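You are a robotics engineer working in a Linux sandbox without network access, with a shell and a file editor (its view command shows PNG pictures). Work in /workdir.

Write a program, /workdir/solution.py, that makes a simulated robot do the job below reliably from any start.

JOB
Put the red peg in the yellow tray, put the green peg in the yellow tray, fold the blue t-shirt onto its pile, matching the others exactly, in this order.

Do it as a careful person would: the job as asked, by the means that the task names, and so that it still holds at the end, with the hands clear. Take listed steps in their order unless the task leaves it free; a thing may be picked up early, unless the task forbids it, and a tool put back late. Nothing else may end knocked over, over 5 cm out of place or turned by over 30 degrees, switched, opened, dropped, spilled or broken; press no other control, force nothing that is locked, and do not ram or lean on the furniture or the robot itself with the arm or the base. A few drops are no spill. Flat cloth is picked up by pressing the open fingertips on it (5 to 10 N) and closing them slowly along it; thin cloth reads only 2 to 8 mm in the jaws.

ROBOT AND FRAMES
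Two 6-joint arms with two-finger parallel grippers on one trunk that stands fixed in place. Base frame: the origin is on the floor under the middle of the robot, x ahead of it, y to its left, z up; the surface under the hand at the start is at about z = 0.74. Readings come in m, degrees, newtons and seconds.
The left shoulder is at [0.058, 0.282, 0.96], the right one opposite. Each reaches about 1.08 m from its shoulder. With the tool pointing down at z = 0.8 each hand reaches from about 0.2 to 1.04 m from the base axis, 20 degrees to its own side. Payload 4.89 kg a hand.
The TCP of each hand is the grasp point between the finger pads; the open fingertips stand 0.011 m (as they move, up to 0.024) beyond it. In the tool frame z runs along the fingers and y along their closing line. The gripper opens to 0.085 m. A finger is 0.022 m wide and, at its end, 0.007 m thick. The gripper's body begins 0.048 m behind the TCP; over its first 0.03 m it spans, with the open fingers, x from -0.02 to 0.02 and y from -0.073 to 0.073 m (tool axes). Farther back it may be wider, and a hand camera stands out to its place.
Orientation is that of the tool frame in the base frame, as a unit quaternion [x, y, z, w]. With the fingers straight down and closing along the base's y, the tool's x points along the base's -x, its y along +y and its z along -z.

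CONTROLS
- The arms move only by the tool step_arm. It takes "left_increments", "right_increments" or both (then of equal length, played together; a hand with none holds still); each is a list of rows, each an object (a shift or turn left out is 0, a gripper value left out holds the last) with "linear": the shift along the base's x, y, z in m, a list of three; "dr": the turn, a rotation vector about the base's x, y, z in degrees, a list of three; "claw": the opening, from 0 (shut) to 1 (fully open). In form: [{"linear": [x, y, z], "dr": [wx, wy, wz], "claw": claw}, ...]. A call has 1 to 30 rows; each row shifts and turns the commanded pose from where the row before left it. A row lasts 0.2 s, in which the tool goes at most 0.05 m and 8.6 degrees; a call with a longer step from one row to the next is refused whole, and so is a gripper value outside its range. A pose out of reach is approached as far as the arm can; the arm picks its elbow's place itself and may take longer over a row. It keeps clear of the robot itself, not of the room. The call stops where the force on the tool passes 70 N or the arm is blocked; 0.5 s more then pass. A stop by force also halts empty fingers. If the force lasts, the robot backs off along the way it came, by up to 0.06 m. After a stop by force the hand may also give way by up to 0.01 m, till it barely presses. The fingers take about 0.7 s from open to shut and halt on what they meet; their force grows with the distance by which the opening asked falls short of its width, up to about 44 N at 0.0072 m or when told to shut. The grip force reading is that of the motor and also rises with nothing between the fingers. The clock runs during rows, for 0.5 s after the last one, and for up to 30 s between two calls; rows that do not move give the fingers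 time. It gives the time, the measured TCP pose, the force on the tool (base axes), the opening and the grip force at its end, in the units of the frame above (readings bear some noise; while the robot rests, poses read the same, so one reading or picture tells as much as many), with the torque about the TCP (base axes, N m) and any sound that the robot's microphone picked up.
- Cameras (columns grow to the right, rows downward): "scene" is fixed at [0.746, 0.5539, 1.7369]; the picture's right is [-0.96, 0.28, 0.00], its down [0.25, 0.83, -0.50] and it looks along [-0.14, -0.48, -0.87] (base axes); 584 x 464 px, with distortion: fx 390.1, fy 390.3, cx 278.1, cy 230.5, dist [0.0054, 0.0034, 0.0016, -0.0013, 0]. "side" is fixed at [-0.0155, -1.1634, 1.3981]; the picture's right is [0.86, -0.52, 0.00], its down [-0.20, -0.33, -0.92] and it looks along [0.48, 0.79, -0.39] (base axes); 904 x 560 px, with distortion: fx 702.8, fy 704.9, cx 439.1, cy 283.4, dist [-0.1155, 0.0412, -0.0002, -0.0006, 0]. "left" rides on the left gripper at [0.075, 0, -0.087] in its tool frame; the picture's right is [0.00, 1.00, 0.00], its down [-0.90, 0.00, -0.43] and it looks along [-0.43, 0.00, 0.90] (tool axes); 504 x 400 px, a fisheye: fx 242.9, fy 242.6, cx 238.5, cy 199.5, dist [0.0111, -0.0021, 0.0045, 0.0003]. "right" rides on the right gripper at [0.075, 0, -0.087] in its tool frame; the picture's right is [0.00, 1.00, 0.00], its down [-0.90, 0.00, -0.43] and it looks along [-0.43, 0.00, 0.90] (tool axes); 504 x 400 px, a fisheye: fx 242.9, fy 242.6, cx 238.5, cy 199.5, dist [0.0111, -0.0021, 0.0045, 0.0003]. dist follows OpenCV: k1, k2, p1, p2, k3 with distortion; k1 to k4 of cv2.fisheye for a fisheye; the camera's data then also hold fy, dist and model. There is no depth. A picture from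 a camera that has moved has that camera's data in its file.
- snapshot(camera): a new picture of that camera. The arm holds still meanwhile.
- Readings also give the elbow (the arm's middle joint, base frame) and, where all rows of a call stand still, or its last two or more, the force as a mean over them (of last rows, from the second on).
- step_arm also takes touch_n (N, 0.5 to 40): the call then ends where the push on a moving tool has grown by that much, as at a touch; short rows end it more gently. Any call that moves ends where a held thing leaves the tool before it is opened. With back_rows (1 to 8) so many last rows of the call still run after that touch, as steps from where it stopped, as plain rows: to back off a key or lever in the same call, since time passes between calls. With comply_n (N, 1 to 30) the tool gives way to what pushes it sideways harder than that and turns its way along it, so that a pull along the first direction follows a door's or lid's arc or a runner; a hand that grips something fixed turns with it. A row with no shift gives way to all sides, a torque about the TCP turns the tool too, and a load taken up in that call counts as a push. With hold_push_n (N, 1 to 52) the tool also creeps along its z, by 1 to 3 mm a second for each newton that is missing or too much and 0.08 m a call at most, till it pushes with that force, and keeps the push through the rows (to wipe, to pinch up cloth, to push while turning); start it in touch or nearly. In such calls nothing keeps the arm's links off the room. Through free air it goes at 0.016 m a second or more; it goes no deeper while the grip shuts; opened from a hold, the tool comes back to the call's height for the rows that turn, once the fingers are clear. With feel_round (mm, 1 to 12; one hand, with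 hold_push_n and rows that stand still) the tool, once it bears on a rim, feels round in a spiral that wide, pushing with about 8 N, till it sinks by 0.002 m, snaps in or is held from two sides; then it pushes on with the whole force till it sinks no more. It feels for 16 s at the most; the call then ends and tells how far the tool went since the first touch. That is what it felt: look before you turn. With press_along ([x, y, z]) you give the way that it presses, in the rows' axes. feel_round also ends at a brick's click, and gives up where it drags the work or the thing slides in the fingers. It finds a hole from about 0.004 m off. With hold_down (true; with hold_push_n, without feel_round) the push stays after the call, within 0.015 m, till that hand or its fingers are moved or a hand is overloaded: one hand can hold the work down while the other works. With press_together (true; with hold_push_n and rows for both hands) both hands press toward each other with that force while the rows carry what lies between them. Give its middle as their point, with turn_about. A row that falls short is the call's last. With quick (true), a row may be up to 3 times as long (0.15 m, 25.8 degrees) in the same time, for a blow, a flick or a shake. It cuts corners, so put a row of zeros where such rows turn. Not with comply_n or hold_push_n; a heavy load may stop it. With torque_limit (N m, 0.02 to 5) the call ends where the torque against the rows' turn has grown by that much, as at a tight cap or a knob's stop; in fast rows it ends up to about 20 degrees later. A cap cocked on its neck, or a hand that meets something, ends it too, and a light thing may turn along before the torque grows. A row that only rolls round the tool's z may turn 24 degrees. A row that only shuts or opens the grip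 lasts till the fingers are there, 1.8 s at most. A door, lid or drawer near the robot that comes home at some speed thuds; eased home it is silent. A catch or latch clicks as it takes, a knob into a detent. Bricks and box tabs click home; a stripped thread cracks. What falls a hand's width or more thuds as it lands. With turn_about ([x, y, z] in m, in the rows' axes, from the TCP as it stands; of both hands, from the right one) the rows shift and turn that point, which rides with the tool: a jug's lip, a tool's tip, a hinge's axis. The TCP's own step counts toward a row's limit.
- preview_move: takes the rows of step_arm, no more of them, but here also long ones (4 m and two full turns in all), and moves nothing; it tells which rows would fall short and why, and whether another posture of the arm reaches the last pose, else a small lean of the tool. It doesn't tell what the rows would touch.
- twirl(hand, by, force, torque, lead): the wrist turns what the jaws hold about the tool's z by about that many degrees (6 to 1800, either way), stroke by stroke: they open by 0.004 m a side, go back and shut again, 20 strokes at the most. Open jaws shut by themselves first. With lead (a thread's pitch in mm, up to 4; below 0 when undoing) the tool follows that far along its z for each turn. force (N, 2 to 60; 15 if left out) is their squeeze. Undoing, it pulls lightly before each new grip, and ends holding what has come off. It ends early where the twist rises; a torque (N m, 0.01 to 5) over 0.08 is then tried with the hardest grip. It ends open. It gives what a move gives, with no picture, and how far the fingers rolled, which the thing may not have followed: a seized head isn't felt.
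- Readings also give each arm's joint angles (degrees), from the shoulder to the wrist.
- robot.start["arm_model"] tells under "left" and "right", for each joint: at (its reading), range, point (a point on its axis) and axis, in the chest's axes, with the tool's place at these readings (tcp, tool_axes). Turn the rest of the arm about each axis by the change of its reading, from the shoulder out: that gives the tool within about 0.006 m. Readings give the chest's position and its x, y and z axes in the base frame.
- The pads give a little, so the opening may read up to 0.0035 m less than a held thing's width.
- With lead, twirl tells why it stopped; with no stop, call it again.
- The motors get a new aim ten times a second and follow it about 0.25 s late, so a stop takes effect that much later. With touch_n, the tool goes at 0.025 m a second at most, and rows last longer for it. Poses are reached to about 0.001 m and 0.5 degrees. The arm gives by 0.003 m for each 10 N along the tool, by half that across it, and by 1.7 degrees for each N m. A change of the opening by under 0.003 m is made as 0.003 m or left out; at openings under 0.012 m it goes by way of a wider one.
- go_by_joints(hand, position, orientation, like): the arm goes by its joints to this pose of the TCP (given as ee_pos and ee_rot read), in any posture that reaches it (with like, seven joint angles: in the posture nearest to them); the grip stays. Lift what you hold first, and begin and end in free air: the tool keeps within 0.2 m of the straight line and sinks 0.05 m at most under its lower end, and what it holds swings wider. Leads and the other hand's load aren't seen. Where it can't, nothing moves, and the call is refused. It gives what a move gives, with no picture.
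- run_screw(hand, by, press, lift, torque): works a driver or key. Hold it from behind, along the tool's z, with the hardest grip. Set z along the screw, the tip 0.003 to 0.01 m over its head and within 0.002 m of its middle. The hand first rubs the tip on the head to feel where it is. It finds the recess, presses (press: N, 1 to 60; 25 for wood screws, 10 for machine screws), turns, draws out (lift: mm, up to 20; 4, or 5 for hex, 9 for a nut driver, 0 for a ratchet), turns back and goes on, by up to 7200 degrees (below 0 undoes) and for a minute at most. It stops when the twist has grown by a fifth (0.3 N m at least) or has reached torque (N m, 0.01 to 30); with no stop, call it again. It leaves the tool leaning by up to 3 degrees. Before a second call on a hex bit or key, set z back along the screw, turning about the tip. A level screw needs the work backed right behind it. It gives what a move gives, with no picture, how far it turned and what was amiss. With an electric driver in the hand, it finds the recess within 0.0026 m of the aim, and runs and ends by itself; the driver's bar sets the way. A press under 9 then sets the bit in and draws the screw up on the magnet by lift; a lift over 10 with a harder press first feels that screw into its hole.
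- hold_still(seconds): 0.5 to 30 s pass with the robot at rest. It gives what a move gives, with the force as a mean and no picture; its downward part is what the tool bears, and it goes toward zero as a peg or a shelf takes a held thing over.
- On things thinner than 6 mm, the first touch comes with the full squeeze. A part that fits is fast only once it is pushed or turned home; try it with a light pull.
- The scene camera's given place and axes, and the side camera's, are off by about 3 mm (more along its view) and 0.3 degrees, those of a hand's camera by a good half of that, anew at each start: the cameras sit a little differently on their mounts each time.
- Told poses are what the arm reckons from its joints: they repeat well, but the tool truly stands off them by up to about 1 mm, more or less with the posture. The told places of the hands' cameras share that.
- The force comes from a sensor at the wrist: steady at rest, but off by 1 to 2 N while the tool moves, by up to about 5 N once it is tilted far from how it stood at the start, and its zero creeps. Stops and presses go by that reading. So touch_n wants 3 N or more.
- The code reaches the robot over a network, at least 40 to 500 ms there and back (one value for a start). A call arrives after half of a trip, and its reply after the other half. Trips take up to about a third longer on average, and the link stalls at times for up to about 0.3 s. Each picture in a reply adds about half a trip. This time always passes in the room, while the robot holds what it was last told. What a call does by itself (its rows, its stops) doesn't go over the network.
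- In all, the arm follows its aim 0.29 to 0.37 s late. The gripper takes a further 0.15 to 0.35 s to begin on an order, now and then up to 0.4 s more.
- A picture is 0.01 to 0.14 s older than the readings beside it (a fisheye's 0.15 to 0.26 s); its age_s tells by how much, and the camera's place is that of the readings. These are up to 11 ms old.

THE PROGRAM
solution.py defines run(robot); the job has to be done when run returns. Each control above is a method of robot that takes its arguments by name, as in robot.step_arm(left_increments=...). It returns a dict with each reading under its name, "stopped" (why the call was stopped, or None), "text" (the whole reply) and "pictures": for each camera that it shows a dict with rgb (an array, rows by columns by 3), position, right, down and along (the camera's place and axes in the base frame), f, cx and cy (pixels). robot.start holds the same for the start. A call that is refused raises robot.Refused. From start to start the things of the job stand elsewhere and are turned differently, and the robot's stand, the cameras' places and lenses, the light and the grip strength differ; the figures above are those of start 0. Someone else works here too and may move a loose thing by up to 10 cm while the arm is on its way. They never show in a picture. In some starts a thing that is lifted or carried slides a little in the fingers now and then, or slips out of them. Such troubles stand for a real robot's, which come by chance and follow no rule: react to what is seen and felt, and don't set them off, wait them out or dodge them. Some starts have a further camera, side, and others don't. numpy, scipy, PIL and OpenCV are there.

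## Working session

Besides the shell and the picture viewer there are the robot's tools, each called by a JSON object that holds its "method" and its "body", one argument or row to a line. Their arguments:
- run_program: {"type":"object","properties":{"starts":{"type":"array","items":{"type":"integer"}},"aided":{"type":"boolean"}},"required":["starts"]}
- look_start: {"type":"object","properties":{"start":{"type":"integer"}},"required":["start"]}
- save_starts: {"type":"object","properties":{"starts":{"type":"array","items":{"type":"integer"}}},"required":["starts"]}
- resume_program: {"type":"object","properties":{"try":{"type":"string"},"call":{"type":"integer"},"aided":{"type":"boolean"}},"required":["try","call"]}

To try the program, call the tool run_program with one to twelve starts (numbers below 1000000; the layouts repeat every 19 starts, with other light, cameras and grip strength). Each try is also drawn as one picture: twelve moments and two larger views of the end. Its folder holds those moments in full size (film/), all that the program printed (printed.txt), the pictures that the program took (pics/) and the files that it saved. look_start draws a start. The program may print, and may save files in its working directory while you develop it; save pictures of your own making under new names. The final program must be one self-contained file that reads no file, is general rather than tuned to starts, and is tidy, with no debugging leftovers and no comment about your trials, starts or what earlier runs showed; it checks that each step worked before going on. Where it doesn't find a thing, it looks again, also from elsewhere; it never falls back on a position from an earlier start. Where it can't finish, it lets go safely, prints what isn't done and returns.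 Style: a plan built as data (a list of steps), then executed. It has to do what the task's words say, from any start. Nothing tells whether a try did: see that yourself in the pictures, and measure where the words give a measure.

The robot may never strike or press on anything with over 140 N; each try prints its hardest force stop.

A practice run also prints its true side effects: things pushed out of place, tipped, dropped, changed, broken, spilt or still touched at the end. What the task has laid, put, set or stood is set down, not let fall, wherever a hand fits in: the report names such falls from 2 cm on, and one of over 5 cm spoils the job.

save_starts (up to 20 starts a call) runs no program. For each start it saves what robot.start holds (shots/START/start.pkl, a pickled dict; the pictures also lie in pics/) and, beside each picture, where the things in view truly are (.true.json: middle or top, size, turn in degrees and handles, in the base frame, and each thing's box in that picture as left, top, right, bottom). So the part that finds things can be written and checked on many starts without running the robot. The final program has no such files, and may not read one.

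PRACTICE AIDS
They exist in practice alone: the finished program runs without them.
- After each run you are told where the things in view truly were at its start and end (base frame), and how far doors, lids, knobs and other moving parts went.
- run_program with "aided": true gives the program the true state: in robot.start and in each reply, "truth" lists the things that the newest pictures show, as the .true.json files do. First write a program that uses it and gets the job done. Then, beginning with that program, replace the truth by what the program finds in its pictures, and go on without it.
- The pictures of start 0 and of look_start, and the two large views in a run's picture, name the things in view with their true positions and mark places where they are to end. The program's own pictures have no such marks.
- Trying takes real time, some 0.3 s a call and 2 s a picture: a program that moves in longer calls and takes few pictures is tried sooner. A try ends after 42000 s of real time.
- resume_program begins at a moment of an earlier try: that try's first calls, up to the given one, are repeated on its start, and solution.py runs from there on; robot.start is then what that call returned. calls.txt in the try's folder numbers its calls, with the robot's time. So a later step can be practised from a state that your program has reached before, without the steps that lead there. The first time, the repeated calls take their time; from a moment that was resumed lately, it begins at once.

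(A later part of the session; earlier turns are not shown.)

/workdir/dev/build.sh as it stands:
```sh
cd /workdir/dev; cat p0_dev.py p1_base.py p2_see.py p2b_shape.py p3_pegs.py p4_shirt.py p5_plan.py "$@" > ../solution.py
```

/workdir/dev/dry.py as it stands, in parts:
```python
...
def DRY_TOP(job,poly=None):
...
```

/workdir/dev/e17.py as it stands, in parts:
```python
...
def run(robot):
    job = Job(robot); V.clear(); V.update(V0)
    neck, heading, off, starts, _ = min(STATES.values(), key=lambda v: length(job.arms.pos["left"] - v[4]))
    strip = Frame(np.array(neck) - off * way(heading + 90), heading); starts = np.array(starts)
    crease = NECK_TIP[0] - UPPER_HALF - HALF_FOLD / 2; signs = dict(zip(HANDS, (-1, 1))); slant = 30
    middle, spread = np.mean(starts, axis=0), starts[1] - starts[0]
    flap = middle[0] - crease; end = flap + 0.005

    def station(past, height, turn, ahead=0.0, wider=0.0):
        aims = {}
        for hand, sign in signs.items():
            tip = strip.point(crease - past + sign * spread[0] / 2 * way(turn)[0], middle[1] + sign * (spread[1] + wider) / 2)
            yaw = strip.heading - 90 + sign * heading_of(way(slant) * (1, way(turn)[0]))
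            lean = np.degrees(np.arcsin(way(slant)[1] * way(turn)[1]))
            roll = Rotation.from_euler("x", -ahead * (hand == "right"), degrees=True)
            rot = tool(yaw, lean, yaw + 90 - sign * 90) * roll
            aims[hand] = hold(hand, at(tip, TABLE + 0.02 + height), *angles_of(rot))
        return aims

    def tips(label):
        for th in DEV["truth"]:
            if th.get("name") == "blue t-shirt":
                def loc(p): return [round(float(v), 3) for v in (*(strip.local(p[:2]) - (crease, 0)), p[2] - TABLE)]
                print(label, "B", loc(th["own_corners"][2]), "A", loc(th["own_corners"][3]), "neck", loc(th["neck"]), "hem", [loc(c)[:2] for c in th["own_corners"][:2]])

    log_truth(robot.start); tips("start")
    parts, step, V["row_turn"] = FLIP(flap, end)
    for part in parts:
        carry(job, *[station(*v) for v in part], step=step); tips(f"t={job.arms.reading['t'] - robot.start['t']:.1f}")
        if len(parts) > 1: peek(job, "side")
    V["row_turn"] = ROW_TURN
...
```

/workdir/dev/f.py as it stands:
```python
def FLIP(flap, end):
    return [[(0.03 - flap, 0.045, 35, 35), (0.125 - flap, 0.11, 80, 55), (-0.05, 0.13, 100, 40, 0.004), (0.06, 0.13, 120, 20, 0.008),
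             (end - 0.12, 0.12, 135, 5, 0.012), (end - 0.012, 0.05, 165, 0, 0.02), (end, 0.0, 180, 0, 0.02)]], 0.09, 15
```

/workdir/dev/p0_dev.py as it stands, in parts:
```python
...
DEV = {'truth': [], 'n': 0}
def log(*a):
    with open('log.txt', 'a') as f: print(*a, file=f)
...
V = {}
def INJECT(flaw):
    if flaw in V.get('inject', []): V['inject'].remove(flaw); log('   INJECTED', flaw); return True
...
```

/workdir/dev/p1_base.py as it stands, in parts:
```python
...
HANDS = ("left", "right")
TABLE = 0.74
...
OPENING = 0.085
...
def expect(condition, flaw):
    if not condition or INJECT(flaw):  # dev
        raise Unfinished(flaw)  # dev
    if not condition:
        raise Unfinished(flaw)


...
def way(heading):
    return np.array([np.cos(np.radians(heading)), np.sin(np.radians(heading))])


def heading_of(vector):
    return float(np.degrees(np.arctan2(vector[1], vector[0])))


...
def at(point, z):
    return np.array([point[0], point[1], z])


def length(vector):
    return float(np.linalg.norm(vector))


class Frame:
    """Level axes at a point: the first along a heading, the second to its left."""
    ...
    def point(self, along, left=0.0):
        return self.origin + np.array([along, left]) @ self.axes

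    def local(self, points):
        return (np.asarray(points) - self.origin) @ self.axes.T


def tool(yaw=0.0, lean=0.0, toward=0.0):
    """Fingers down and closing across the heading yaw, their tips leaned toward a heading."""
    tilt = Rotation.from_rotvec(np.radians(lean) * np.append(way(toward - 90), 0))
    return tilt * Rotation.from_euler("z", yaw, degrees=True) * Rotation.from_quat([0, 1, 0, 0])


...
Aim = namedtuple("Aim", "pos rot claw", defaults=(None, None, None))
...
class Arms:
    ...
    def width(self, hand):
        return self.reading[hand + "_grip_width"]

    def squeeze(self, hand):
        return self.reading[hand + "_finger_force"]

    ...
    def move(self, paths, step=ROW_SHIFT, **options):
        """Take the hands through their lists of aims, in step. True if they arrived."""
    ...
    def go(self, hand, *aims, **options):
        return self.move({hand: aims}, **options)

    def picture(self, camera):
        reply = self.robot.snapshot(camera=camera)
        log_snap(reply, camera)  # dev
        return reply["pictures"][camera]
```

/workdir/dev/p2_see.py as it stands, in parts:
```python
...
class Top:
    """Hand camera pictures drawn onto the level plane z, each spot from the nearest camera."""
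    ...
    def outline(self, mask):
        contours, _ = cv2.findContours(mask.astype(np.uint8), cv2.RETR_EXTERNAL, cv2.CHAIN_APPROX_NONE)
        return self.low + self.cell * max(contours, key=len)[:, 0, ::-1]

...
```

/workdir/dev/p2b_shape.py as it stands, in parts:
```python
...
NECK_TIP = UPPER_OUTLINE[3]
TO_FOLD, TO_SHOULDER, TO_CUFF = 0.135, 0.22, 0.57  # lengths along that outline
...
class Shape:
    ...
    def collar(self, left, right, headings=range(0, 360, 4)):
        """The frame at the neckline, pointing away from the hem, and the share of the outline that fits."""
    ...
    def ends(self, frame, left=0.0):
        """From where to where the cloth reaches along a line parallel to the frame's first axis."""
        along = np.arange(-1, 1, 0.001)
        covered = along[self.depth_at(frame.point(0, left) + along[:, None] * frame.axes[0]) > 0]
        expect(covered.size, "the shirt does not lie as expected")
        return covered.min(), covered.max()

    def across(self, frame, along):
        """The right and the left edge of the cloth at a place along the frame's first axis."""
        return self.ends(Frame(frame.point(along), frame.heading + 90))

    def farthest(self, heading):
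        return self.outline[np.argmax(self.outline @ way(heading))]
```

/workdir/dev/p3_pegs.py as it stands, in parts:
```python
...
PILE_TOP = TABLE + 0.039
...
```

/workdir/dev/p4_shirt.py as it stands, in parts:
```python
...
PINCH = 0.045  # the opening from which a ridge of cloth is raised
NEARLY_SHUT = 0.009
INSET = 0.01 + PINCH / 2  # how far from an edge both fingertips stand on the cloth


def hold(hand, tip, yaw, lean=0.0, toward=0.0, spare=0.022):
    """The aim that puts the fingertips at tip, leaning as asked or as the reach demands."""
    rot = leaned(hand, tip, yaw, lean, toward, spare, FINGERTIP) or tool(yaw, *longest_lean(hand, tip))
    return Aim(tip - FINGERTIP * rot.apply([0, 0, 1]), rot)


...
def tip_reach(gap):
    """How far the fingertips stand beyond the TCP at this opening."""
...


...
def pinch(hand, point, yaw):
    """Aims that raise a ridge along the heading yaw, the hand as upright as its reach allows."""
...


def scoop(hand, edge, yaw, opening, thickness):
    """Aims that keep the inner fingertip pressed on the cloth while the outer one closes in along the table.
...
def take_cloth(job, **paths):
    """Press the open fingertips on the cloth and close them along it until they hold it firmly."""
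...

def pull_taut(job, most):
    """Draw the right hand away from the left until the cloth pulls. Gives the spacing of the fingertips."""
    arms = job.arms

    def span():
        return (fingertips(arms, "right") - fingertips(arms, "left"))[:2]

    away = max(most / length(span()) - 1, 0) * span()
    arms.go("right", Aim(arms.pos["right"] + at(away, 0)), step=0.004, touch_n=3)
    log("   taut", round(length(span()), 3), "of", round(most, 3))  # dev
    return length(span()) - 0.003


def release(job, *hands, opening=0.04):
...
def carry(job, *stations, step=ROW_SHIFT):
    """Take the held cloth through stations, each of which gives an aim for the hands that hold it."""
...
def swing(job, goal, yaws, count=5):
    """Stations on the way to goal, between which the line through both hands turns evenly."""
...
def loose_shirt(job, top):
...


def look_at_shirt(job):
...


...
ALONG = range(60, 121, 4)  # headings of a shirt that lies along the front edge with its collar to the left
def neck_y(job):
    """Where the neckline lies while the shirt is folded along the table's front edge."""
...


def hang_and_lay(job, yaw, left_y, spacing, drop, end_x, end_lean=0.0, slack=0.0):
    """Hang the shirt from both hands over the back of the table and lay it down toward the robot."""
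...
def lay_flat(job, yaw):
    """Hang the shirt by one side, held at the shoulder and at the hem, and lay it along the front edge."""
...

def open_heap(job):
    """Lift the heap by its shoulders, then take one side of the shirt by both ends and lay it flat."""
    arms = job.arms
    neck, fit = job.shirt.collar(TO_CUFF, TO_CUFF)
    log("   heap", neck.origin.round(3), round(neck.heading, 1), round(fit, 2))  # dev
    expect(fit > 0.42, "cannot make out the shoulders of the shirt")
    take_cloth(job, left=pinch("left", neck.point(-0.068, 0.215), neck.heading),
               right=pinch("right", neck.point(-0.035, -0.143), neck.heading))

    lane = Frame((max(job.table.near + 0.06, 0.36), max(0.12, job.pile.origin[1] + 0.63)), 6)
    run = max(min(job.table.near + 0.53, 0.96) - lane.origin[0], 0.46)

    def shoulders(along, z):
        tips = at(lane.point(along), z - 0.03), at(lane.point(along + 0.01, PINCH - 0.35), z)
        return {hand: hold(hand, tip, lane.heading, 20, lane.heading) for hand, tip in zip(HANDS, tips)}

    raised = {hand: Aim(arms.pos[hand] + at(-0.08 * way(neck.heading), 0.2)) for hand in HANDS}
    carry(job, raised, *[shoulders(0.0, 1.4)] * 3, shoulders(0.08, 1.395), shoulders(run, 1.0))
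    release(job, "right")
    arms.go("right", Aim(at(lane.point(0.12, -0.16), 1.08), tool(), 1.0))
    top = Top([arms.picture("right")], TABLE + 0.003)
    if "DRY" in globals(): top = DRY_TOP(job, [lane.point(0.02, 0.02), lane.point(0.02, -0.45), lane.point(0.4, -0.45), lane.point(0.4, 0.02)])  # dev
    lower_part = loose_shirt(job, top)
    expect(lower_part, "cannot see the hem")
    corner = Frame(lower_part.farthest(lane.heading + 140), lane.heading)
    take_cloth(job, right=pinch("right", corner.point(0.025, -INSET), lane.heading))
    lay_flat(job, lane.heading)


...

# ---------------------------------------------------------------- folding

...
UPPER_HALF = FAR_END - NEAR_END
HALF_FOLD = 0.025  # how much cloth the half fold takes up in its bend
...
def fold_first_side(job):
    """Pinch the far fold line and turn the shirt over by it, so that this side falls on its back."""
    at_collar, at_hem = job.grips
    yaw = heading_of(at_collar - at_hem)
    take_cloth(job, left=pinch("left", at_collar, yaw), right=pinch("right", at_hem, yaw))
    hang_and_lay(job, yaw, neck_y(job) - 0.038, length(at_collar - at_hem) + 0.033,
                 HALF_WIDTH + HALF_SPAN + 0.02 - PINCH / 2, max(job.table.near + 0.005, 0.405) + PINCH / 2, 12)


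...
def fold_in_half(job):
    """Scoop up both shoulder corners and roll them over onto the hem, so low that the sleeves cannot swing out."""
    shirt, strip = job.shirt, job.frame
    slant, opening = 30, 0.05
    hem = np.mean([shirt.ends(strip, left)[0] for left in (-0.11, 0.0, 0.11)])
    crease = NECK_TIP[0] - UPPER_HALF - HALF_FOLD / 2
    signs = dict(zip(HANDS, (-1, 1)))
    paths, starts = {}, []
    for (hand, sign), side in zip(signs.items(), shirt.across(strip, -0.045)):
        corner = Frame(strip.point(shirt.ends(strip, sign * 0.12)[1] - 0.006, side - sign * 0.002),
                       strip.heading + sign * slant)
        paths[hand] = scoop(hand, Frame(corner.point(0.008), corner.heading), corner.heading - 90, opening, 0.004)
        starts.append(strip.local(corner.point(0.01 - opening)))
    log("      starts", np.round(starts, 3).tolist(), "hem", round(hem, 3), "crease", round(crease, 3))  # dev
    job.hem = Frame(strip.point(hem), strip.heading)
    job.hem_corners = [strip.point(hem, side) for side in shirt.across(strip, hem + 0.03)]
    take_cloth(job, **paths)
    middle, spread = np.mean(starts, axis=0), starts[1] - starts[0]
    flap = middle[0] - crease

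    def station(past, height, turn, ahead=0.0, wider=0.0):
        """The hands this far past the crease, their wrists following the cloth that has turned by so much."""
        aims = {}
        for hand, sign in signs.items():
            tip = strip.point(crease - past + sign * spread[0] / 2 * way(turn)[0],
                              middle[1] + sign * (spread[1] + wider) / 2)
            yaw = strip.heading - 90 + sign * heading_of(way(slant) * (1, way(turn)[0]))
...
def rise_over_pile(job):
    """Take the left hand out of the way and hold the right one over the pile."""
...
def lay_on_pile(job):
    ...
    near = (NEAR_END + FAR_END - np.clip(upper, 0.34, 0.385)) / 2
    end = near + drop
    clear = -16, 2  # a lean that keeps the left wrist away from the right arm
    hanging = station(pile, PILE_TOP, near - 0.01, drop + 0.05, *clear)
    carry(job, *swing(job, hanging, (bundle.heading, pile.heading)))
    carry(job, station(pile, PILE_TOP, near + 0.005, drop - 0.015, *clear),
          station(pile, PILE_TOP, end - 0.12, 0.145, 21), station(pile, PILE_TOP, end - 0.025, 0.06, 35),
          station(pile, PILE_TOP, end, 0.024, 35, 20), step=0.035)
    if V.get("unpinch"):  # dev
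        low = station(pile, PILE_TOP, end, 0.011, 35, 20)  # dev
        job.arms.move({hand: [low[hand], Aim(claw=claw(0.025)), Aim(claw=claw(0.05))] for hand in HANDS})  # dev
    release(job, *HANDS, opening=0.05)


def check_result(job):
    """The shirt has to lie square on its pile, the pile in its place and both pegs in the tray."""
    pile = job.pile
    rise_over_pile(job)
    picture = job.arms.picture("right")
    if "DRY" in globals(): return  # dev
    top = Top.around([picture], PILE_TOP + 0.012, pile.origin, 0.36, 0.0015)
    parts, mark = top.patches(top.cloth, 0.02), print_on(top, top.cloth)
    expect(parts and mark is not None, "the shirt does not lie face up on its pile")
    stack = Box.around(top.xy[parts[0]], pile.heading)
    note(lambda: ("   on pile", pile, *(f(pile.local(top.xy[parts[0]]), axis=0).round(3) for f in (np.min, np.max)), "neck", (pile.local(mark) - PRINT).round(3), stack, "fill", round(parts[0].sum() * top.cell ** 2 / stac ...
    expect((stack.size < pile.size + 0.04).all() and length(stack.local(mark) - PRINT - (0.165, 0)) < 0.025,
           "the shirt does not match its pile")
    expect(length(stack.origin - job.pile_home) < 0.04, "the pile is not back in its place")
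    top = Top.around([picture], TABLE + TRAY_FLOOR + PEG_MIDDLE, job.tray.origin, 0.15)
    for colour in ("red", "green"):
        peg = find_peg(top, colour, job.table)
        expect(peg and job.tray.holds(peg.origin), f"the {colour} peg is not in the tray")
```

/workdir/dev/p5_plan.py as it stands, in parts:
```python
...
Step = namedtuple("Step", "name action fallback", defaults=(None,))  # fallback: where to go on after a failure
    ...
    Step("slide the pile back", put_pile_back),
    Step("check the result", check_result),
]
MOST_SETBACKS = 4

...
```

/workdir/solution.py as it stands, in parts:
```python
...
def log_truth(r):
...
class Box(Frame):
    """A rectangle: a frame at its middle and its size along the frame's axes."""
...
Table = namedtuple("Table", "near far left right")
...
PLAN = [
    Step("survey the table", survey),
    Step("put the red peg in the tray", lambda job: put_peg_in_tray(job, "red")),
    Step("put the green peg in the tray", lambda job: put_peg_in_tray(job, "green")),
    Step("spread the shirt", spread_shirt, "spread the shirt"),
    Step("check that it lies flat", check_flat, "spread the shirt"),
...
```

```bash
cd /workdir/dev; python3 - <<'E'
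s=open('p4_shirt.py').read()
def rep(a,b):
    global s
    assert s.count(a)==1,(s.count(a),a)
    s=s.replace(a,b)
rep('''def pull_taut(job, most):''','''def take_all_layers(job, grip):
    """Take the cloth along the path grip(hand, attempt), and anew where a hand has caught only the top layer."""
    arms = job.arms
    paths = {hand: grip(hand, 0) for hand in HANDS}
    take_cloth(job, **paths)
    for attempt in (1, 2):
        thin = [hand for hand in paths if arms.width(hand) < ONE_LAYER + PAD_GIVE / max(arms.squeeze(hand), 8)]
        thin = [hand for hand in paths if (hand in thin or INJECT(DEV["stage"] + " " + hand)) and not INJECT("blind")]  # dev
        log("   thin", thin)  # dev
        if not thin:
            break
        arms.move({hand: paths[hand][::-1] for hand in thin}, 0.007)
        release(job, *thin, opening=OPENING * paths[thin[0]][0].claw)
        if V.get("peek"): arms.picture(thin[0])  # dev
        paths = {hand: grip(hand, attempt) for hand in thin}
        take_cloth(job, **paths)


def pull_taut(job, most):''')
rep('''NEARLY_SHUT = 0.009
''','''NEARLY_SHUT = 0.009
ONE_LAYER, PAD_GIVE = 0.0026, 0.012  # a ridge of one layer reads under ONE_LAYER + PAD_GIVE / squeeze
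''')
a=s.index('def open_heap(job):'); b=s.index('# ---------------------------------------------------------------- folding')
s=s[:a]+'''def lay_by_shoulders(job, neck, grips, yaw):
    """Hang the shirt by its shoulders and let the hem land flat, then take one side by both ends and lay it down."""
    arms = job.arms
    take_cloth(job, **{hand: pinch(hand, grip, yaw) for hand, grip in zip(HANDS, grips)})
    spacing = length(grips[0] - grips[1]) - PINCH - 0.01
    lane = Frame((max(job.table.near + 0.06, 0.36), max(0.12, job.pile.origin[1] + 0.63)), 6)
    run = max(min(job.table.near + 0.53, 0.96) - lane.origin[0], 0.46)

    def shoulders(along, z):
        tips = at(lane.point(along), z - 0.03), at(lane.point(along + 0.01, -spacing), z)
        return {hand: hold(hand, tip, lane.heading, 20, lane.heading) for hand, tip in zip(HANDS, tips)}

    carry(job, {hand: Aim(arms.pos[hand] + at(-0.08 * way(neck.heading), 0.2)) for hand in HANDS})
    hanging = shoulders(0.0, 1.4)
    carry(job, *swing(job, hanging, (yaw, lane.heading), 3), hanging, hanging, shoulders(0.08, 1.395),
          shoulders(run, 1.0))
    release(job, "right")
    arms.go("right", Aim(at(lane.point(0.12, -0.16), 1.08), tool(), 1.0))
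    top = Top([arms.picture("right")], TABLE + 0.003)
    if "DRY" in globals(): top = DRY_TOP(job, [lane.point(0.02, 0.02), lane.point(0.02, -0.45), lane.point(0.4, -0.45), lane.point(0.4, 0.02)])  # dev
    lower_part = loose_shirt(job, top)
    expect(lower_part, "cannot see the hem")
    corner = Frame(lower_part.farthest(lane.heading + 140), lane.heading)
    take_cloth(job, right=pinch("right", corner.point(0.025, -INSET), lane.heading))
    lay_flat(job, lane.heading)


def open_heap(job):
    neck, fit = job.shirt.collar(TO_CUFF, TO_CUFF)
    log("   heap", neck.origin.round(3), round(neck.heading, 1), round(fit, 2))  # dev
    expect(fit > 0.42, "cannot make out the shoulders of the shirt")
    lay_by_shoulders(job, neck, (neck.point(-0.068, 0.215), neck.point(-0.035, -0.143)), neck.heading)


def turn_over(job):
    """Lift the shirt by its far side, so that its folds fall open, or by its shoulders if it flares from a twist."""
    shirt = job.shirt
    neck, fit = shirt.collar(TO_FOLD, TO_FOLD, ALONG)
    expect(fit > 0.6, "cannot make out the collar")
    far, near = shirt.across(neck, -0.068)
    shoulder = neck.point(-0.068, max(far + INSET, -0.215))
    side = shirt.side(neck, -0.55, -0.34, -1)
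    log("   turn over", neck.origin.round(3), round(neck.heading, 1), round(fit, 2), "side", round(side.heading, 1), far, near)  # dev
    if INJECT("twist"): side.heading += 20  # dev
    if abs(side.heading - neck.heading) > 6:
        lay_by_shoulders(job, neck, (shoulder, neck.point(-0.035, min(near - INSET, 0.143))), neck.heading - 180)
    else:
        corner = side.point(shirt.ends(side, INSET)[0] + 0.025, INSET)
        take_cloth(job, left=pinch("left", shoulder, neck.heading), right=pinch("right", corner, side.heading))
        lay_flat(job, neck.heading)


def spread_shirt(job):
    """Open the shirt out in the way that suits how it lies."""
    shirt = look_at_shirt(job)
    log("   spread", round(shirt.area, 3), np.ptp(shirt.outline[:, 1]).round(3))  # dev
    if np.ptp(shirt.outline[:, 1]) > 0.62:
        turn_over(job)
    else:
        open_heap(job)


'''+s[b:]
rep('''    at_collar, at_hem = job.grips
    yaw = heading_of(at_collar - at_hem)
    take_cloth(job, left=pinch("left", at_collar, yaw), right=pinch("right", at_hem, yaw))
    hang_and_lay(job, yaw, neck_y(job) - 0.038, length(at_collar - at_hem) + 0.033,
''','''    grips = dict(zip(HANDS, job.grips))
    yaw = heading_of(grips["left"] - grips["right"])

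    def grip(hand, attempt):
        if attempt:
            grips[hand] = grips[hand] + (0.03 if hand == "right" else -0.015) * way(yaw)
        return pinch(hand, grips[hand], yaw)

    take_all_layers(job, grip)
    hang_and_lay(job, yaw, neck_y(job) - 0.038, length(grips["left"] - grips["right"]) + 0.033,
''')
a=s.index('    slant, opening = 30, 0.05'); b=s.index('    flap = middle[0] - crease')
s=s[:a]+'''    slant = 30
    hem = np.mean([shirt.ends(strip, left)[0] for left in (-0.11, 0.0, 0.11)])
    job.hem = Frame(strip.point(hem), strip.heading)
    job.hem_corners = [strip.point(hem, side) for side in shirt.across(strip, hem + 0.03)]
    crease = NECK_TIP[0] - UPPER_HALF - HALF_FOLD / 2
    signs, sides, starts = dict(zip(HANDS, (-1, 1))), dict(zip(HANDS, shirt.across(strip, -0.045))), {}

    def grip(hand, attempt):
        sign, opening = signs[hand], 0.05 + 0.007 * attempt
        corner = Frame(strip.point(shirt.ends(strip, sign * 0.12)[1] - 0.006, sides[hand] - sign * 0.002),
                       strip.heading + sign * slant)
        edge = Frame(corner.point(0.008 + 0.003 * attempt), corner.heading)
        starts[hand] = strip.local(edge.point(0.002 - opening))
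        return scoop(hand, edge, corner.heading - 90, opening, 0.004 + 0.001 * attempt)

    take_all_layers(job, grip)
    log("      starts", starts, "hem", round(hem, 3), "crease", round(crease, 3))  # dev
    middle, spread = (starts["left"] + starts["right"]) / 2, starts["right"] - starts["left"]
'''+s[b:]
a=s.index('    if V.get("unpinch"):'); b=s.index('    release(job, *HANDS, opening=0.05)')
s=s[:a]+s[b:]
rep('''def check_result(job):''','''def pat_shoulders(job):
    """Pat down the humps that the fingers have left at the shoulders."""
    pile = job.pile
    rise_over_pile(job)
    for spot in ((0.045, 0.11), (0.09, 0.115), (0.045, -0.11), (0.09, -0.115)):
        aims = [Aim(at(pile.point(*spot), PILE_TOP + height + tip_reach(OPENING)), tool(pile.heading + 90), 1.0)
                for height in (0.06, 0.03, 0.008, 0.008, 0.06)]
        job.arms.go("right", *aims)


def check_result(job):''')
rep('(0.165, 0)) < 0.025,','(0.165, 0)) < 0.035,')
open('p4_shirt.py','w').write(s)
s=open('p5_plan.py').read()
rep('''    Step("check the result", check_result),
''','''    Step("pat the shoulders flat", pat_shoulders),
    Step("check the result", check_result),
''')
rep('MOST_SETBACKS = 4','MOST_SETBACKS = 6')
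open('p5_plan.py','w').write(s)
E
sh build.sh; (CL=.03 PH=2 NOISE=3 timeout 500 python3 dry.py 0 5 16 4 > /tmp/d1.txt 2>&1 &) ; (INJ='the second side does not lie open;twist;fold_first_side right;fold_in_half left' CL=.05 PH=2 NOISE=-3 timeout 500 python3 dry.py 16 5 0 14 > /tmp/d2.txt 2>&1 &); sleep 100; cat /tmp/d1.txt; echo ----; cat /tmp/d2.txt; nproc
```

```text
numpy/_core/fromnumeric.py:3860: RuntimeWarning: Mean of empty slice.
  return _methods._mean(a, axis=axis, dtype=dtype,
numpy/_core/_methods.py:144: RuntimeWarning: invalid value encountered in scalar divide
  ret = ret.dtype.type(ret / rcount)
start 0
Both pegs are in the tray and the shirt is folded on its pile.
  t 137.0
start 5
Both pegs are in the tray and the shirt is folded on its pile.
  t 145.7
start 16
Both pegs are in the tray and the shirt is folded on its pile.
  t 165.0
start 4
Both pegs are in the tray and the shirt is folded on its pile.
  t 145.9
----
numpy/_core/fromnumeric.py:3860: RuntimeWarning: Mean of empty slice.
  return _methods._mean(a, axis=axis, dtype=dtype,
numpy/_core/_methods.py:144: RuntimeWarning: invalid value encountered in scalar divide
  ret = ret.dtype.type(ret / rcount)
start 16
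Could not check the first fold: the second side does not lie open.
  call 44 spread_shirt carry 777  clear 0.021 (3, 6)
  call 45 spread_shirt carry 779  clear 0.041 (3, 6)
  call 46 spread_shirt take_cloth 903  clear 0.045 (3, 6)
  call 47 spread_shirt carry 912  clear 0.015 (3, 6)
  call 48 spread_shirt carry 914  clear 0.048 (3, 6)
  call 80 fold_in_half carry 777  clear 0.022 (3, 6)
  call 81 fold_in_half carry 779  clear 0.038 (3, 6)
  call 82 fold_in_half take_cloth 795  clear 0.041 (3, 6)
  call 83 fold_in_half take_all_layers 1071  clear 0.038 (3, 6)
  call 84 fold_in_half release 803  clear 0.038 (3, 6)
  call 86 fold_in_half carry 779  clear 0.038 (3, 6)
  call 87 fold_in_half take_cloth 806  clear 0.038 (3, 6)
Both pegs are in the tray and the shirt is folded on its pile.
  t 246.4
start 5
Could not check the first fold: the second side does not lie open.
  call 44 spread_shirt carry 777  clear 0.025 (3, 6)
  call 45 spread_shirt carry 779  clear 0.045 (3, 6)
  call 46 spread_shirt take_cloth 903  clear 0.049 (3, 6)
  call 47 spread_shirt carry 912  clear 0.017 (3, 6)
  call 48 spread_shirt carry 914  clear 0.044 (3, 6)
  call 80 fold_in_half carry 777  clear 0.023 (3, 6)
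  call 81 fold_in_half carry 779  clear 0.040 (3, 6)
  call 82 fold_in_half take_cloth 795  clear 0.043 (3, 6)
  call 83 fold_in_half take_all_layers 1071  clear 0.040 (3, 6)
  call 84 fold_in_half release 803  clear 0.040 (3, 6)
  call 86 fold_in_half carry 779  clear 0.041 (3, 6)
  call 87 fold_in_half take_cloth 806  clear 0.040 (3, 6)
Both pegs are in the tray and the shirt is folded on its pile.
  t 225.5
start 0
Could not check the first fold: the second side does not lie open.
  call 44 spread_shirt carry 777  clear 0.029 (3, 6)
  call 45 spread_shirt carry 779  clear 0.048 (3, 6)
  call 47 spread_shirt carry 912  clear 0.022 (3, 6)
  call 48 spread_shirt carry 914  clear 0.050 (3, 6)
  call 80 fold_in_half carry 777  clear 0.040 (3, 6)
Both pegs are in the tray and the shirt is folded on its pile.
  t 225.9
start 14
Could not check the first fold: the second side does not lie open.
  call 44 spread_shirt carry 777  clear 0.021 (3, 6)
  call 45 spread_shirt carry 779  clear 0.039 (3, 6)
  call 46 spread_shirt take_cloth 903  clear 0.042 (3, 6)
  call 47 spread_shirt carry 912  clear 0.027 (3, 6)
  call 48 spread_shirt carry 914  clear 0.048 (2, 5)
  call 80 fold_in_half carry 777  clear 0.041 (3, 6)
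  call 105 lay_on_pile carry 1230  clear 0.047 (5, 6)
  call 106 lay_on_pile carry 1237  clear 0.043 (5, 6)
Both pegs are in the tray and the shirt is folded on its pile.
  t 253.9
2
```

```bash
cd /workdir/dev; python3 - <<'E'
s=open('p4_shirt.py').read()
def rep(a,b):
    global s
    assert s.count(a)==1,(s.count(a),a)
    s=s.replace(a,b)
rep('''    carry(job, {hand: Aim(arms.pos[hand] + at(-0.08 * way(neck.heading), 0.2)) for hand in HANDS})
''','')
rep('def lay_by_shoulders(job, neck, grips, yaw)','def lay_by_shoulders(job, grips, yaw)')
s=s.replace('lay_by_shoulders(job, neck, ','lay_by_shoulders(job, ')
open('p4_shirt.py','w').write(s)
E
sh build.sh; (CL=.03 PH=2 NOISE=3 timeout 500 python3 -W ignore dry.py 1 2 3 6 7 8 9 10 11 12 13 14 15 17 18 > /tmp/d1.txt 2>&1 &) ; (INJ='the second side does not lie open;twist' CL=.05 PH=2 NOISE=-3 timeout 500 python3 -W ignore dry.py 16 5 0 14 > /tmp/d2.txt 2>&1 &); sleep 120; cat /tmp/d1.txt | grep -v '^Both'; echo ----; grep -v fold_in_half /tmp/d2.txt; cat kin.py
```

```text
start 1
  t 136.2
start 2
  t 146.3
start 3
  t 145.3
start 6
  t 145.5
start 7
  call 1 check_result overview 43  wall 0.002
  t 146.7
start 8
  t 145.7
start 9
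  t 145.5
start 10
  t 136.2
start 11
  t 145.7
start 12
  t 136.4
start 13
  call 44 fold_in_half take_cloth 795  wall -0.020
  t 164.8
start 14
  call 44 fold_in_half take_cloth 795  wall -0.017
  t 165.4
start 15
  t 145.3
start 17
  t 136.4
start 18
  call 58 lay_on_pile carry 1237  clear 0.025 (8, 0)
  t 136.2
----
start 16
Could not check the first fold: the second side does not lie open.
  call 39 spread_shirt carry 777  clear 0.021 (3, 6)
  call 40 spread_shirt carry 779  clear 0.041 (3, 6)
  call 41 spread_shirt take_cloth 903  clear 0.045 (3, 6)
Both pegs are in the tray and the shirt is folded on its pile.
  t 229.7
start 5
Could not check the first fold: the second side does not lie open.
  call 39 spread_shirt carry 777  clear 0.025 (3, 6)
  call 40 spread_shirt carry 779  clear 0.045 (3, 6)
  call 41 spread_shirt take_cloth 903  clear 0.049 (3, 6)
Both pegs are in the tray and the shirt is folded on its pile.
  t 208.6
start 0
Could not check the first fold: the second side does not lie open.
  call 39 spread_shirt carry 777  clear 0.029 (3, 6)
  call 40 spread_shirt carry 779  clear 0.048 (3, 6)
Both pegs are in the tray and the shirt is folded on its pile.
  t 209.4
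start 14
Could not check the first fold: the second side does not lie open.
  call 39 spread_shirt carry 777  clear 0.021 (3, 6)
  call 40 spread_shirt carry 779  clear 0.039 (3, 6)
  call 41 spread_shirt take_cloth 903  clear 0.042 (3, 6)
  call 94 lay_on_pile carry 1229  clear 0.047 (5, 6)
  call 95 lay_on_pile carry 1236  clear 0.043 (5, 6)
Both pegs are in the tray and the shirt is folded on its pile.
  t 237.2
def chain(hand, pos, rot):
    m = 1.0 if hand == 'left' else -1.0
    R = rot.as_matrix(); z = R[:, 2]; base = np.array([0.06, 0.42 * m, 0.96]); pos = np.asarray(pos, float)
    w = pos - 0.242 * z - base
    r = np.hypot(w[0], w[1])
    head = np.arctan2(w[1], w[0]) + m * np.arcsin(min(0.134 / r, 1))
    out = np.array([np.cos(head), np.sin(head), 0]); lat = np.array([-out[1], out[0], 0])
    a = np.cross(z, lat); a /= np.linalg.norm(a)
    v = w - 0.1 * a; d = np.hypot(v @ out, v[2]); use = d / 0.817
    el = np.arccos(np.clip((d * d - 0.425 ** 2 - 0.392 ** 2) / (2 * 0.425 * 0.392), -1, 1))
    sh = np.arctan2(v @ out, v[2]) - np.arctan2(0.392 * np.sin(el), 0.425 + 0.392 * np.cos(el))
    w1 = sh + el - np.arctan2(-a[2], a @ out)
    w2 = np.arccos(-m * z @ lat)
    w3 = -m * np.arctan2(R[:, 1] @ a, -R[:, 0] @ a)
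    inn = -m * lat; E = base + 0.425 * (np.sin(sh) * out + np.cos(sh) * np.array([0, 0, 1.0])); V = base + v; W = base + w
    caps = [(base, base + 0.16 * inn, 0.062), (base + 0.138 * inn, E + 0.138 * inn, 0.052), (E + 0.15 * inn, E + 0.01 * inn, 0.06),
            (E + 0.007 * inn, V - 0.127 * inn, 0.042), (V - 0.15 * inn, V, 0.042), (V - 0.025 * a, W, 0.042), (W - 0.025 * z, pos - 0.09 * z, 0.045),
            (pos - 0.09 * z, pos, 0.025), (pos - 0.1 * z, pos - 0.095 * z + 0.085 * R[:, 0], 0.025)]
    return np.degrees([-m * head, sh, el, w1, w2, w3]), use, caps
def joints(hand, pos, rot):
    return chain(hand, pos, rot)[:2]
def beads(caps):
    t = np.linspace(0, 1, 12)[:, None]
    return np.vstack([a + t * (b - a) for a, b, r in caps]), np.repeat([c[2] for c in caps], 12)
def clearance(L, R):
    p, r = beads(chain('left', *L)[2]); q, s = beads(chain('right', *R)[2])
    d = np.linalg.norm(p[:, None] - q[None], axis=2) - r[:, None] - s[None]
    i, j = np.unravel_index(d.argmin(), d.shape)
    return d.min(), (i // 12, j // 12), (p[:, 1] + r).max()
```

```bash
cd /workdir/dev; cat > e21.py <<'E'


def BEGIN(job):
    import copy
    V.clear(); V.update(copy.deepcopy(RESUME)); log('V', V); log_truth(job.arms.robot.start)
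    job.table, job.tray, job.pile = WORLD; job.pile_home = job.pile.origin
    return [step.action.__name__ for step in PLAN].index(V['begin'])
E
cat > r16.py <<'E'
WORLD = Table(0.397, 1.155, 0.64, -0.948), Box([0.8812, -0.545], -90.0, [0.145, 0.1225]), Box([0.6115, -0.5771], 3.1, [0.3508, 0.2778])
E
echo "RESUME = dict(begin='check_flat', peek=1)" > f.py; sh build.sh e21.py r16.py f.py; python3 -c "exec(open('/workdir/solution.py').read()); print('ok')"
```

```text
ok
```

{"method": "resume_program", "body": {
  "try": "031_start16",
  "call": 73,
  "aided": true
}}

```text
start 16: the program ran to its end; ended at 283 s after 62 calls; force stops 0; side effects: none; picture: runs/032_start16/film.png
truly, at the start (base frame, m): red peg middle [0.656, 0.27, 0.748], turned 175.0 degrees; peg tray top [0.88, -0.54, 0.744], turned -90.0 degrees; green peg middle [0.849, 0.316, 0.748], turned 49.0 degrees; blue t-shirt middle [0.621, -0.107, 0.749], its own corners (two of the hem, then the upper outer ends) [[0.647, -0.13, 0.767], [0.607, -0.012, 0.75], [0.671, -0.214, 0.771], [0.643, 0.215, 0.741]], the middle of its top edge [0.779, -0.145, 0.742], 44% lying open; folded blue t-shirt middle [0.616, -0.575, 0.769], turned -87.0 degrees; folded blue t-shirt middle [0.632, -0.578, 0.749], turned -89.0 degrees; yellow tray middle [0.88, -0.54, 0.755], turned -90.0 degrees
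truly, at the end (base frame, m): red peg middle [0.868, -0.571, 0.752], turned 178.0 degrees; peg tray top [0.88, -0.54, 0.744], turned -90.0 degrees; green peg middle [0.879, -0.518, 0.752], turned -1.0 degrees; blue t-shirt middle [0.591, -0.573, 0.79], its own corners (two of the hem, then the upper outer ends) [[0.693, -0.48, 0.794], [0.728, -0.623, 0.786], [0.642, -0.527, 0.787], [0.564, -0.482, 0.792]], the middle of its top edge [0.774, -0.546, 0.781], 30% lying open; folded blue t-shirt middle [0.611, -0.568, 0.769], turned -86.0 degrees; folded blue t-shirt middle [0.627, -0.565, 0.749], turned -88.0 degrees
Both pegs are in the tray and the shirt is folded on its pile.
```

```bash
cd /workdir; grep -v '     T ' runs/032_start16/log.txt | sed 's/wall=[0-9]* stop=None//' | cut -c1-210
```

```text
V {'begin': 'check_flat', 'peek': 1}
STAGE check_flat
1 [overview<search<look_at_shirt] t=140.9 rows=1  | l [0.6, 0.301, 1.33] F [0.2, -0.1, -0.1] w 0.0853 ff 0.0 | r [0.6, -0.28, 1.33] F [-0.3, -0.4, 0.0] w 0.0853 ff 0.1
2 snap left
3 snap right
   flat [0.6  0.38] 86.9 0.96 side 85.8 [-0.638 -0.235] 0.292 [0.58554476 0.16289093]
STAGE fold_first_side
   grip left [0.75  0.334 0.762] [87.  0.  0.]
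   grip right [ 0.719 -0.238  0.762] [87.  0.  0.]
4 [carry<take_cloth<take_all_layers] t=144.8 rows=12  | l [0.749, 0.334, 0.802] F [-0.3, 0.2, 0.2] w 0.0452 ff 0.0 | r [0.72, -0.238, 0.801] F [-0.4, 0.2, 0.4] w 0.0452 ff 0.0
5 [carry<take_cloth<take_all_layers] t=146.1 rows=3  | l [0.75, 0.334, 0.764] F [-1.4, -0.1, 5.8] w 0.0455 ff 0.4 | r [0.72, -0.238, 0.766] F [-1.3, -0.3, 9.6] w 0.0455 ff 1.7
6 [take_cloth<take_all_layers<fold_first_side] t=149.1 rows=8  | l [0.75, 0.334, 0.766] F [-0.2, -0.5, 7.2] w 0.0036 ff 14.2 | r [0.721, -0.238, 0.768] F [0.4, 1.0, 7.8] w 0.0031 ff 14.0
7 [take_cloth<take_all_layers<fold_first_side] t=151.2 rows=6  | l [0.75, 0.334, 0.766] F [1.4, -0.7, 6.6] w 0.0031 ff 43.0 | r [0.72, -0.238, 0.768] F [0.5, -1.5, 8.8] w 0.0023 ff 42.2
   thin ['right']
8 [take_all_layers<fold_first_side] t=152.9 rows=2  | l [0.75, 0.334, 0.766] F [0.0, -0.1, 6.2] w 0.0031 ff 42.8 | r [0.72, -0.238, 0.766] F [0.6, 0.0, 8.4] w 0.0359 ff 1.0
9 [release<take_all_layers<fold_first_side] t=154.3 rows=3  | l [0.75, 0.334, 0.766] F [-0.9, -0.1, 6.9] w 0.0031 ff 42.7 | r [0.719, -0.238, 0.831] F [-0.2, 0.1, -0.1] w 0.0447 ff 0.0
10 snap right
   grip right [ 0.721 -0.208  0.762] [87.  0.  0.]
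11 [carry<take_cloth<take_all_layers] t=155.6 rows=2  | l [0.75, 0.334, 0.766] F [-0.8, -0.5, 7.9] w 0.0031 ff 42.8 | r [0.721, -0.208, 0.802] F [-0.2, 0.0, 0.1] w 0.0447 ff 0.1
12 [carry<take_cloth<take_all_layers] t=156.9 rows=3  | l [0.75, 0.334, 0.766] F [-0.6, -0.4, 6.9] w 0.0031 ff 42.6 | r [0.721, -0.208, 0.765] F [-2.5, -0.2, 9.6] w 0.0455 ff 2.2
13 [take_cloth<take_all_layers<fold_first_side] t=159.2 rows=8  | l [0.75, 0.334, 0.766] F [-0.3, -0.2, 6.9] w 0.0031 ff 42.8 | r [0.721, -0.208, 0.768] F [-1.9, -0.1, 6.8] w 0.0039 ff 15.7
14 [take_cloth<take_all_layers<fold_first_side] t=161.8 rows=6  | l [0.75, 0.334, 0.766] F [-0.6, -0.3, 7.1] w 0.0031 ff 42.4 | r [0.721, -0.208, 0.768] F [-1.6, 0.1, 6.7] w 0.0036 ff 43.0
   thin []
15 [carry<hang_and_lay<fold_first_side] t=165.5 rows=15  | l [0.964, 0.377, 1.28] F [-1.5, -3.0, -1.1] w 0.0031 ff 42.7 | r [0.964, -0.201, 1.278] F [-1.6, 0.1, -3.6] w 0.0036 ff 43.2
16 [carry<hang_and_lay<fold_first_side] t=170.7 rows=22  | l [0.422, 0.376, 0.775] F [0.0, -2.3, 0.3] w 0.0031 ff 43.1 | r [0.422, -0.199, 0.776] F [0.7, 2.1, 0.3] w 0.0036 ff 42.4
17 [release<hang_and_lay<fold_first_side] t=172.6 rows=3  | l [0.415, 0.377, 0.844] F [-0.3, -0.3, 0.3] w 0.04 ff 0.0 | r [0.416, -0.199, 0.844] F [-0.3, -0.4, -1.1] w 0.0403 ff 0.0
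STAGE check_first_fold
18 [overview<search<look_at_shirt] t=176.4 rows=11  | l [0.6, 0.3, 1.33] F [0.2, -0.1, 0.4] w 0.0853 ff 0.0 | r [0.6, -0.28, 1.331] F [-0.5, 0.0, 0.0] w 0.0853 ff 0.1
19 snap left
20 snap right
   one side [0.549 0.406] 87.3 0.92 fold 89.5 [-0.005 -0.138] sleeve [-0.174 -0.176] corner [-0.626 -0.064] 0.258
STAGE fold_second_side
   grip left [0.865 0.234 0.762] [90.  0.  0.]
   grip right [ 0.749 -0.216  0.762] [90.  0.  0.]
21 [carry<take_cloth<fold_second_side] t=180.3 rows=13  | l [0.865, 0.234, 0.803] F [0.2, -0.5, 0.4] w 0.0452 ff 0.0 | r [0.748, -0.215, 0.803] F [-0.1, 0.1, 0.3] w 0.0452 ff 0.1
22 [carry<take_cloth<fold_second_side] t=181.6 rows=3  | l [0.865, 0.234, 0.764] F [-0.2, 0.2, 3.9] w 0.0455 ff 0.1 | r [0.748, -0.216, 0.765] F [0.3, 0.0, 4.7] w 0.0455 ff 0.7
23 [take_cloth<fold_second_side] t=184.6 rows=8  | l [0.866, 0.234, 0.767] F [-1.2, -0.4, 5.8] w 0.0047 ff 5.7 | r [0.749, -0.216, 0.767] F [-1.3, -0.4, 6.2] w 0.0031 ff 43.3
24 [take_cloth<fold_second_side] t=186.5 rows=6  | l [0.866, 0.234, 0.767] F [-1.0, -0.1, 6.3] w 0.0031 ff 42.8 | r [0.749, -0.216, 0.767] F [-1.5, -0.4, 6.1] w 0.0031 ff 43.0
25 [carry<fold_second_side] t=189.8 rows=13  | l [0.537, 0.237, 0.783] F [-0.2, -0.3, -0.2] w 0.0031 ff 43.2 | r [0.645, -0.215, 0.784] F [0.0, -1.0, -0.7] w 0.0031 ff 42.6
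26 [release<fold_second_side] t=191.9 rows=3  | l [0.528, 0.237, 0.851] F [-0.3, -0.2, 0.4] w 0.0403 ff 0.0 | r [0.636, -0.214, 0.852] F [-0.4, -0.9, -1.6] w 0.0403 ff 0.1
STAGE check_second_fold
27 [overview<search<look_at_shirt] t=195.0 rows=11  | l [0.6, 0.3, 1.33] F [-0.4, 0.0, 0.2] w 0.0853 ff 0.0 | r [0.6, -0.28, 1.331] F [0.2, 0.1, 0.1] w 0.0853 ff 0.1
28 snap left
29 snap right
   strip [0.557 0.403] 87.1 0.95 90.5 [-0.    -0.006] edges [[0.144, 0.142, 0.142, 0.14, 0.141, 0.136, 0.137, 0.134, 0.137, 0.14, 0.141, 0.139], [0.142, 0.142, 0.142, 0.141, 0.141, 0.143, 0.142, 0.14, 0.137, 0.
STAGE fold_in_half
   grip left [0.681 0.375 0.761] [ -30.    4. -120.]
   grip right [0.427 0.383 0.761] [ 30.   4. -60.]
30 [carry<take_cloth<take_all_layers] t=200.0 rows=19  | l [0.681, 0.373, 0.801] F [-0.6, -0.6, 0.8] w 0.0504 ff 0.0 | r [0.427, 0.386, 0.802] F [0.1, -0.2, 0.4] w 0.0504 ff 0.0
31 [carry<take_cloth<take_all_layers] t=201.4 rows=3  | l [0.682, 0.374, 0.763] F [-1.1, 0.5, 6.0] w 0.0504 ff 0.8 | r [0.427, 0.385, 0.764] F [-0.6, -0.9, 4.5] w 0.0504 ff 1.1
32 [take_cloth<take_all_layers<fold_in_half] t=206.1 rows=11  | l [0.674, 0.36, 0.767] F [-1.8, -0.4, 8.5] w 0.0052 ff 26.9 | r [0.435, 0.372, 0.768] F [1.5, -0.9, 5.5] w 0.006 ff 8.1
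33 [take_cloth<take_all_layers<fold_in_half] t=208.1 rows=6  | l [0.674, 0.36, 0.767] F [-2.2, -0.2, 8.6] w 0.0052 ff 27.0 | r [0.435, 0.372, 0.768] F [0.8, -1.9, 6.6] w 0.0039 ff 32.7
   thin []
      starts {'left': array([-0.05064102, -0.117     ]), 'right': array([-0.03964102,  0.113     ])} hem -0.649 crease -0.352
34 [carry<fold_in_half] t=212.2 rows=15  | l [0.682, -0.254, 0.782] F [-1.0, 0.2, 1.9] w 0.0044 ff 42.8 | r [0.434, -0.265, 0.784] F [1.0, 0.2, 0.3] w 0.0039 ff 31.4
35 [release<fold_in_half] t=215.0 rows=3  | l [0.667, -0.237, 0.852] F [-0.2, -0.2, 0.9] w 0.0403 ff 0.1 | r [0.435, -0.265, 0.854] F [-0.6, -0.4, -0.1] w 0.04 ff 0.0
STAGE check_half_fold
36 [overview<search<look_at_shirt] t=218.7 rows=15  | l [0.599, 0.299, 1.329] F [-0.5, -0.6, 0.6] w 0.0853 ff 0.0 | r [0.601, -0.279, 1.33] F [-0.8, 0.1, 0.1] w 0.0853 ff 0.1
37 snap left
38 snap right
   bundle [0.559 0.038] -90.0 hem [ 0.284 -0.002] lengths [0.314, 0.342, 0.339, 0.354, 0.334] widths [[-0.143, 0.141], [-0.145, 0.144], [-0.144, 0.145], [-0.144, 0.142], [-0.147, 0.142]]
   neck by print [ 0.344 -0.007]
STAGE slide_bundle
   slide 0.0
STAGE bring_pile_near
   push 0.04
39 [push_pile<bring_pile_near] t=223.4 rows=17  | l [0.599, 0.299, 1.329] F [-0.2, -0.4, 0.4] w 0.0853 ff 0.1 | r [0.621, -0.76, 0.78] F [-2.2, 0.2, -0.8] w 0.0853 ff 0.1
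40 [push_pile<bring_pile_near] t=225.9 rows=9  | l [0.599, 0.299, 1.328] F [-0.5, -0.5, 0.4] w 0.0853 ff 0.0 | r [0.621, -0.705, 0.762] F [-2.1, 0.7, -1.0] w 0.0853 ff 0.0
41 [push_pile<bring_pile_near] t=227.2 rows=3  | l [0.6, 0.298, 1.328] F [-0.3, 0.1, 0.5] w 0.0853 ff 0.0 | r [0.621, -0.735, 0.9] F [-2.0, 0.1, -1.4] w 0.0853 ff 0.1
STAGE lay_on_pile
42 [overview<search<look_at_shirt] t=231.4 rows=13  | l [0.599, 0.299, 1.328] F [-0.1, -0.3, 0.2] w 0.0853 ff 0.1 | r [0.601, -0.28, 1.33] F [-0.4, -0.1, -0.4] w 0.0853 ff 0.0
43 snap left
44 snap right
   pile Box([0.6115, -0.5221], 3.1, [0.3508, 0.2778]) -> Box([0.6085, -0.5293], 5.1, [0.3523, 0.2781])
   grip left [ 0.683 -0.228  0.764] [ -90.   14. -122.]
      left overhang 0.004 opening 0.055
   grip right [ 0.432 -0.23   0.762] [-90.   7.  -0.]
      right overhang 0.0 opening 0.055
45 [carry<take_cloth<lay_on_pile] t=236.7 rows=16  | l [0.682, -0.229, 0.803] F [-0.4, -0.3, 0.9] w 0.0551 ff 0.0 | r [0.433, -0.23, 0.803] F [0.0, -0.4, -0.9] w 0.0551 ff 0.1
46 [carry<take_cloth<lay_on_pile] t=238.1 rows=3  | l [0.682, -0.229, 0.767] F [-0.6, 0.3, 7.6] w 0.0559 ff 1.9 | r [0.433, -0.23, 0.765] F [-1.1, -0.7, 4.3] w 0.0551 ff 0.9
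47 [take_cloth<lay_on_pile] t=242.8 rows=11  | l [0.665, -0.228, 0.773] F [-2.1, -0.1, 10.3] w 0.0112 ff 43.0 | r [0.449, -0.229, 0.77] F [0.7, -0.1, 6.1] w 0.0075 ff 42.5
48 [carry<lay_on_pile] t=245.8 rows=11  | l [0.663, -0.056, 1.139] F [-1.3, -0.7, -0.9] w 0.0104 ff 41.2 | r [0.455, -0.053, 1.14] F [1.0, -0.3, -1.7] w 0.0073 ff 42.9
49 [carry<lay_on_pile] t=249.5 rows=15  | l [0.413, -0.43, 1.115] F [-0.1, -3.3, 0.2] w 0.0091 ff 37.0 | r [0.44, -0.652, 1.118] F [-0.4, 4.0, 0.4] w 0.0073 ff 42.7
50 [carry<lay_on_pile] t=252.8 rows=13  | l [0.674, -0.408, 0.822] F [-2.7, -2.4, 1.4] w 0.0091 ff 36.7 | r [0.698, -0.636, 0.822] F [-3.3, -0.3, -2.1] w 0.0073 ff 43.0
51 [release<lay_on_pile] t=255.0 rows=3  | l [0.642, -0.382, 0.88] F [-0.8, -0.4, -0.1] w 0.0504 ff 0.0 | r [0.68, -0.649, 0.882] F [-2.4, -1.5, -3.5] w 0.0497 ff 0.0
STAGE put_pile_back
52 [rise_over_pile<put_pile_back] t=258.5 rows=14  | l [0.549, 0.198, 1.15] F [0.0, -0.5, 0.6] w 0.0853 ff 0.1 | r [0.66, -0.525, 1.14] F [0.0, -0.1, -0.6] w 0.0853 ff 0.1
53 [push_pile<put_pile_back] t=262.2 rows=15  | l [0.549, 0.198, 1.15] F [0.0, -0.6, 0.1] w 0.0853 ff 0.1 | r [0.596, -0.345, 0.779] F [1.7, -0.9, 1.8] w 0.0853 ff 0.1
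54 [push_pile<put_pile_back] t=264.6 rows=8  | l [0.549, 0.198, 1.15] F [-0.4, -0.5, 0.3] w 0.0853 ff 0.0 | r [0.596, -0.392, 0.763] F [2.0, -0.8, 1.9] w 0.0853 ff 0.0
55 [push_pile<put_pile_back] t=265.9 rows=3  | l [0.549, 0.198, 1.15] F [-0.6, -0.4, 0.7] w 0.0853 ff 0.1 | r [0.596, -0.362, 0.9] F [2.1, -0.9, 1.7] w 0.0853 ff 0.1
STAGE pat_shoulders
56 [rise_over_pile<pat_shoulders] t=269.0 rows=12  | l [0.549, 0.198, 1.15] F [-0.6, -0.2, 0.6] w 0.0853 ff 0.0 | r [0.66, -0.571, 1.14] F [-0.3, -0.2, -0.3] w 0.0853 ff 0.0
57 [pat_shoulders] t=273.0 rows=16  | l [0.549, 0.198, 1.15] F [-0.1, -0.5, 0.0] w 0.0853 ff 0.1 | r [0.646, -0.462, 0.849] F [-0.3, 0.3, -0.7] w 0.0853 ff 0.2
58 [pat_shoulders] t=274.9 rows=6  | l [0.548, 0.198, 1.15] F [-0.4, -0.4, 0.6] w 0.0853 ff 0.1 | r [0.69, -0.453, 0.849] F [-0.1, -0.1, -0.4] w 0.0853 ff 0.2
59 [pat_shoulders] t=277.6 rows=10  | l [0.548, 0.198, 1.151] F [-0.2, -0.1, 0.4] w 0.0853 ff 0.0 | r [0.665, -0.682, 0.849] F [-0.2, -0.6, -0.2] w 0.0853 ff 0.1
60 [pat_shoulders] t=279.6 rows=6  | l [0.548, 0.198, 1.15] F [-0.2, -0.4, 0.4] w 0.0853 ff 0.0 | r [0.71, -0.682, 0.849] F [0.3, 0.6, -0.6] w 0.0853 ff 0.1
STAGE check_result
61 [rise_over_pile<check_result] t=282.5 rows=11  | l [0.548, 0.198, 1.15] F [-0.6, 0.0, 0.4] w 0.0853 ff 0.1 | r [0.659, -0.571, 1.14] F [-0.2, -0.1, -0.6] w 0.0853 ff 0.0
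62 snap right
   on pile Box([0.6085, -0.5771], 5.1, [0.3523, 0.2781]) [-0.184 -0.15 ] [0.185 0.156] neck [ 0.163 -0.007] Box([0.6089, -0.574], 5.1, [0.3686, 0.3053]) fill 0.897
```

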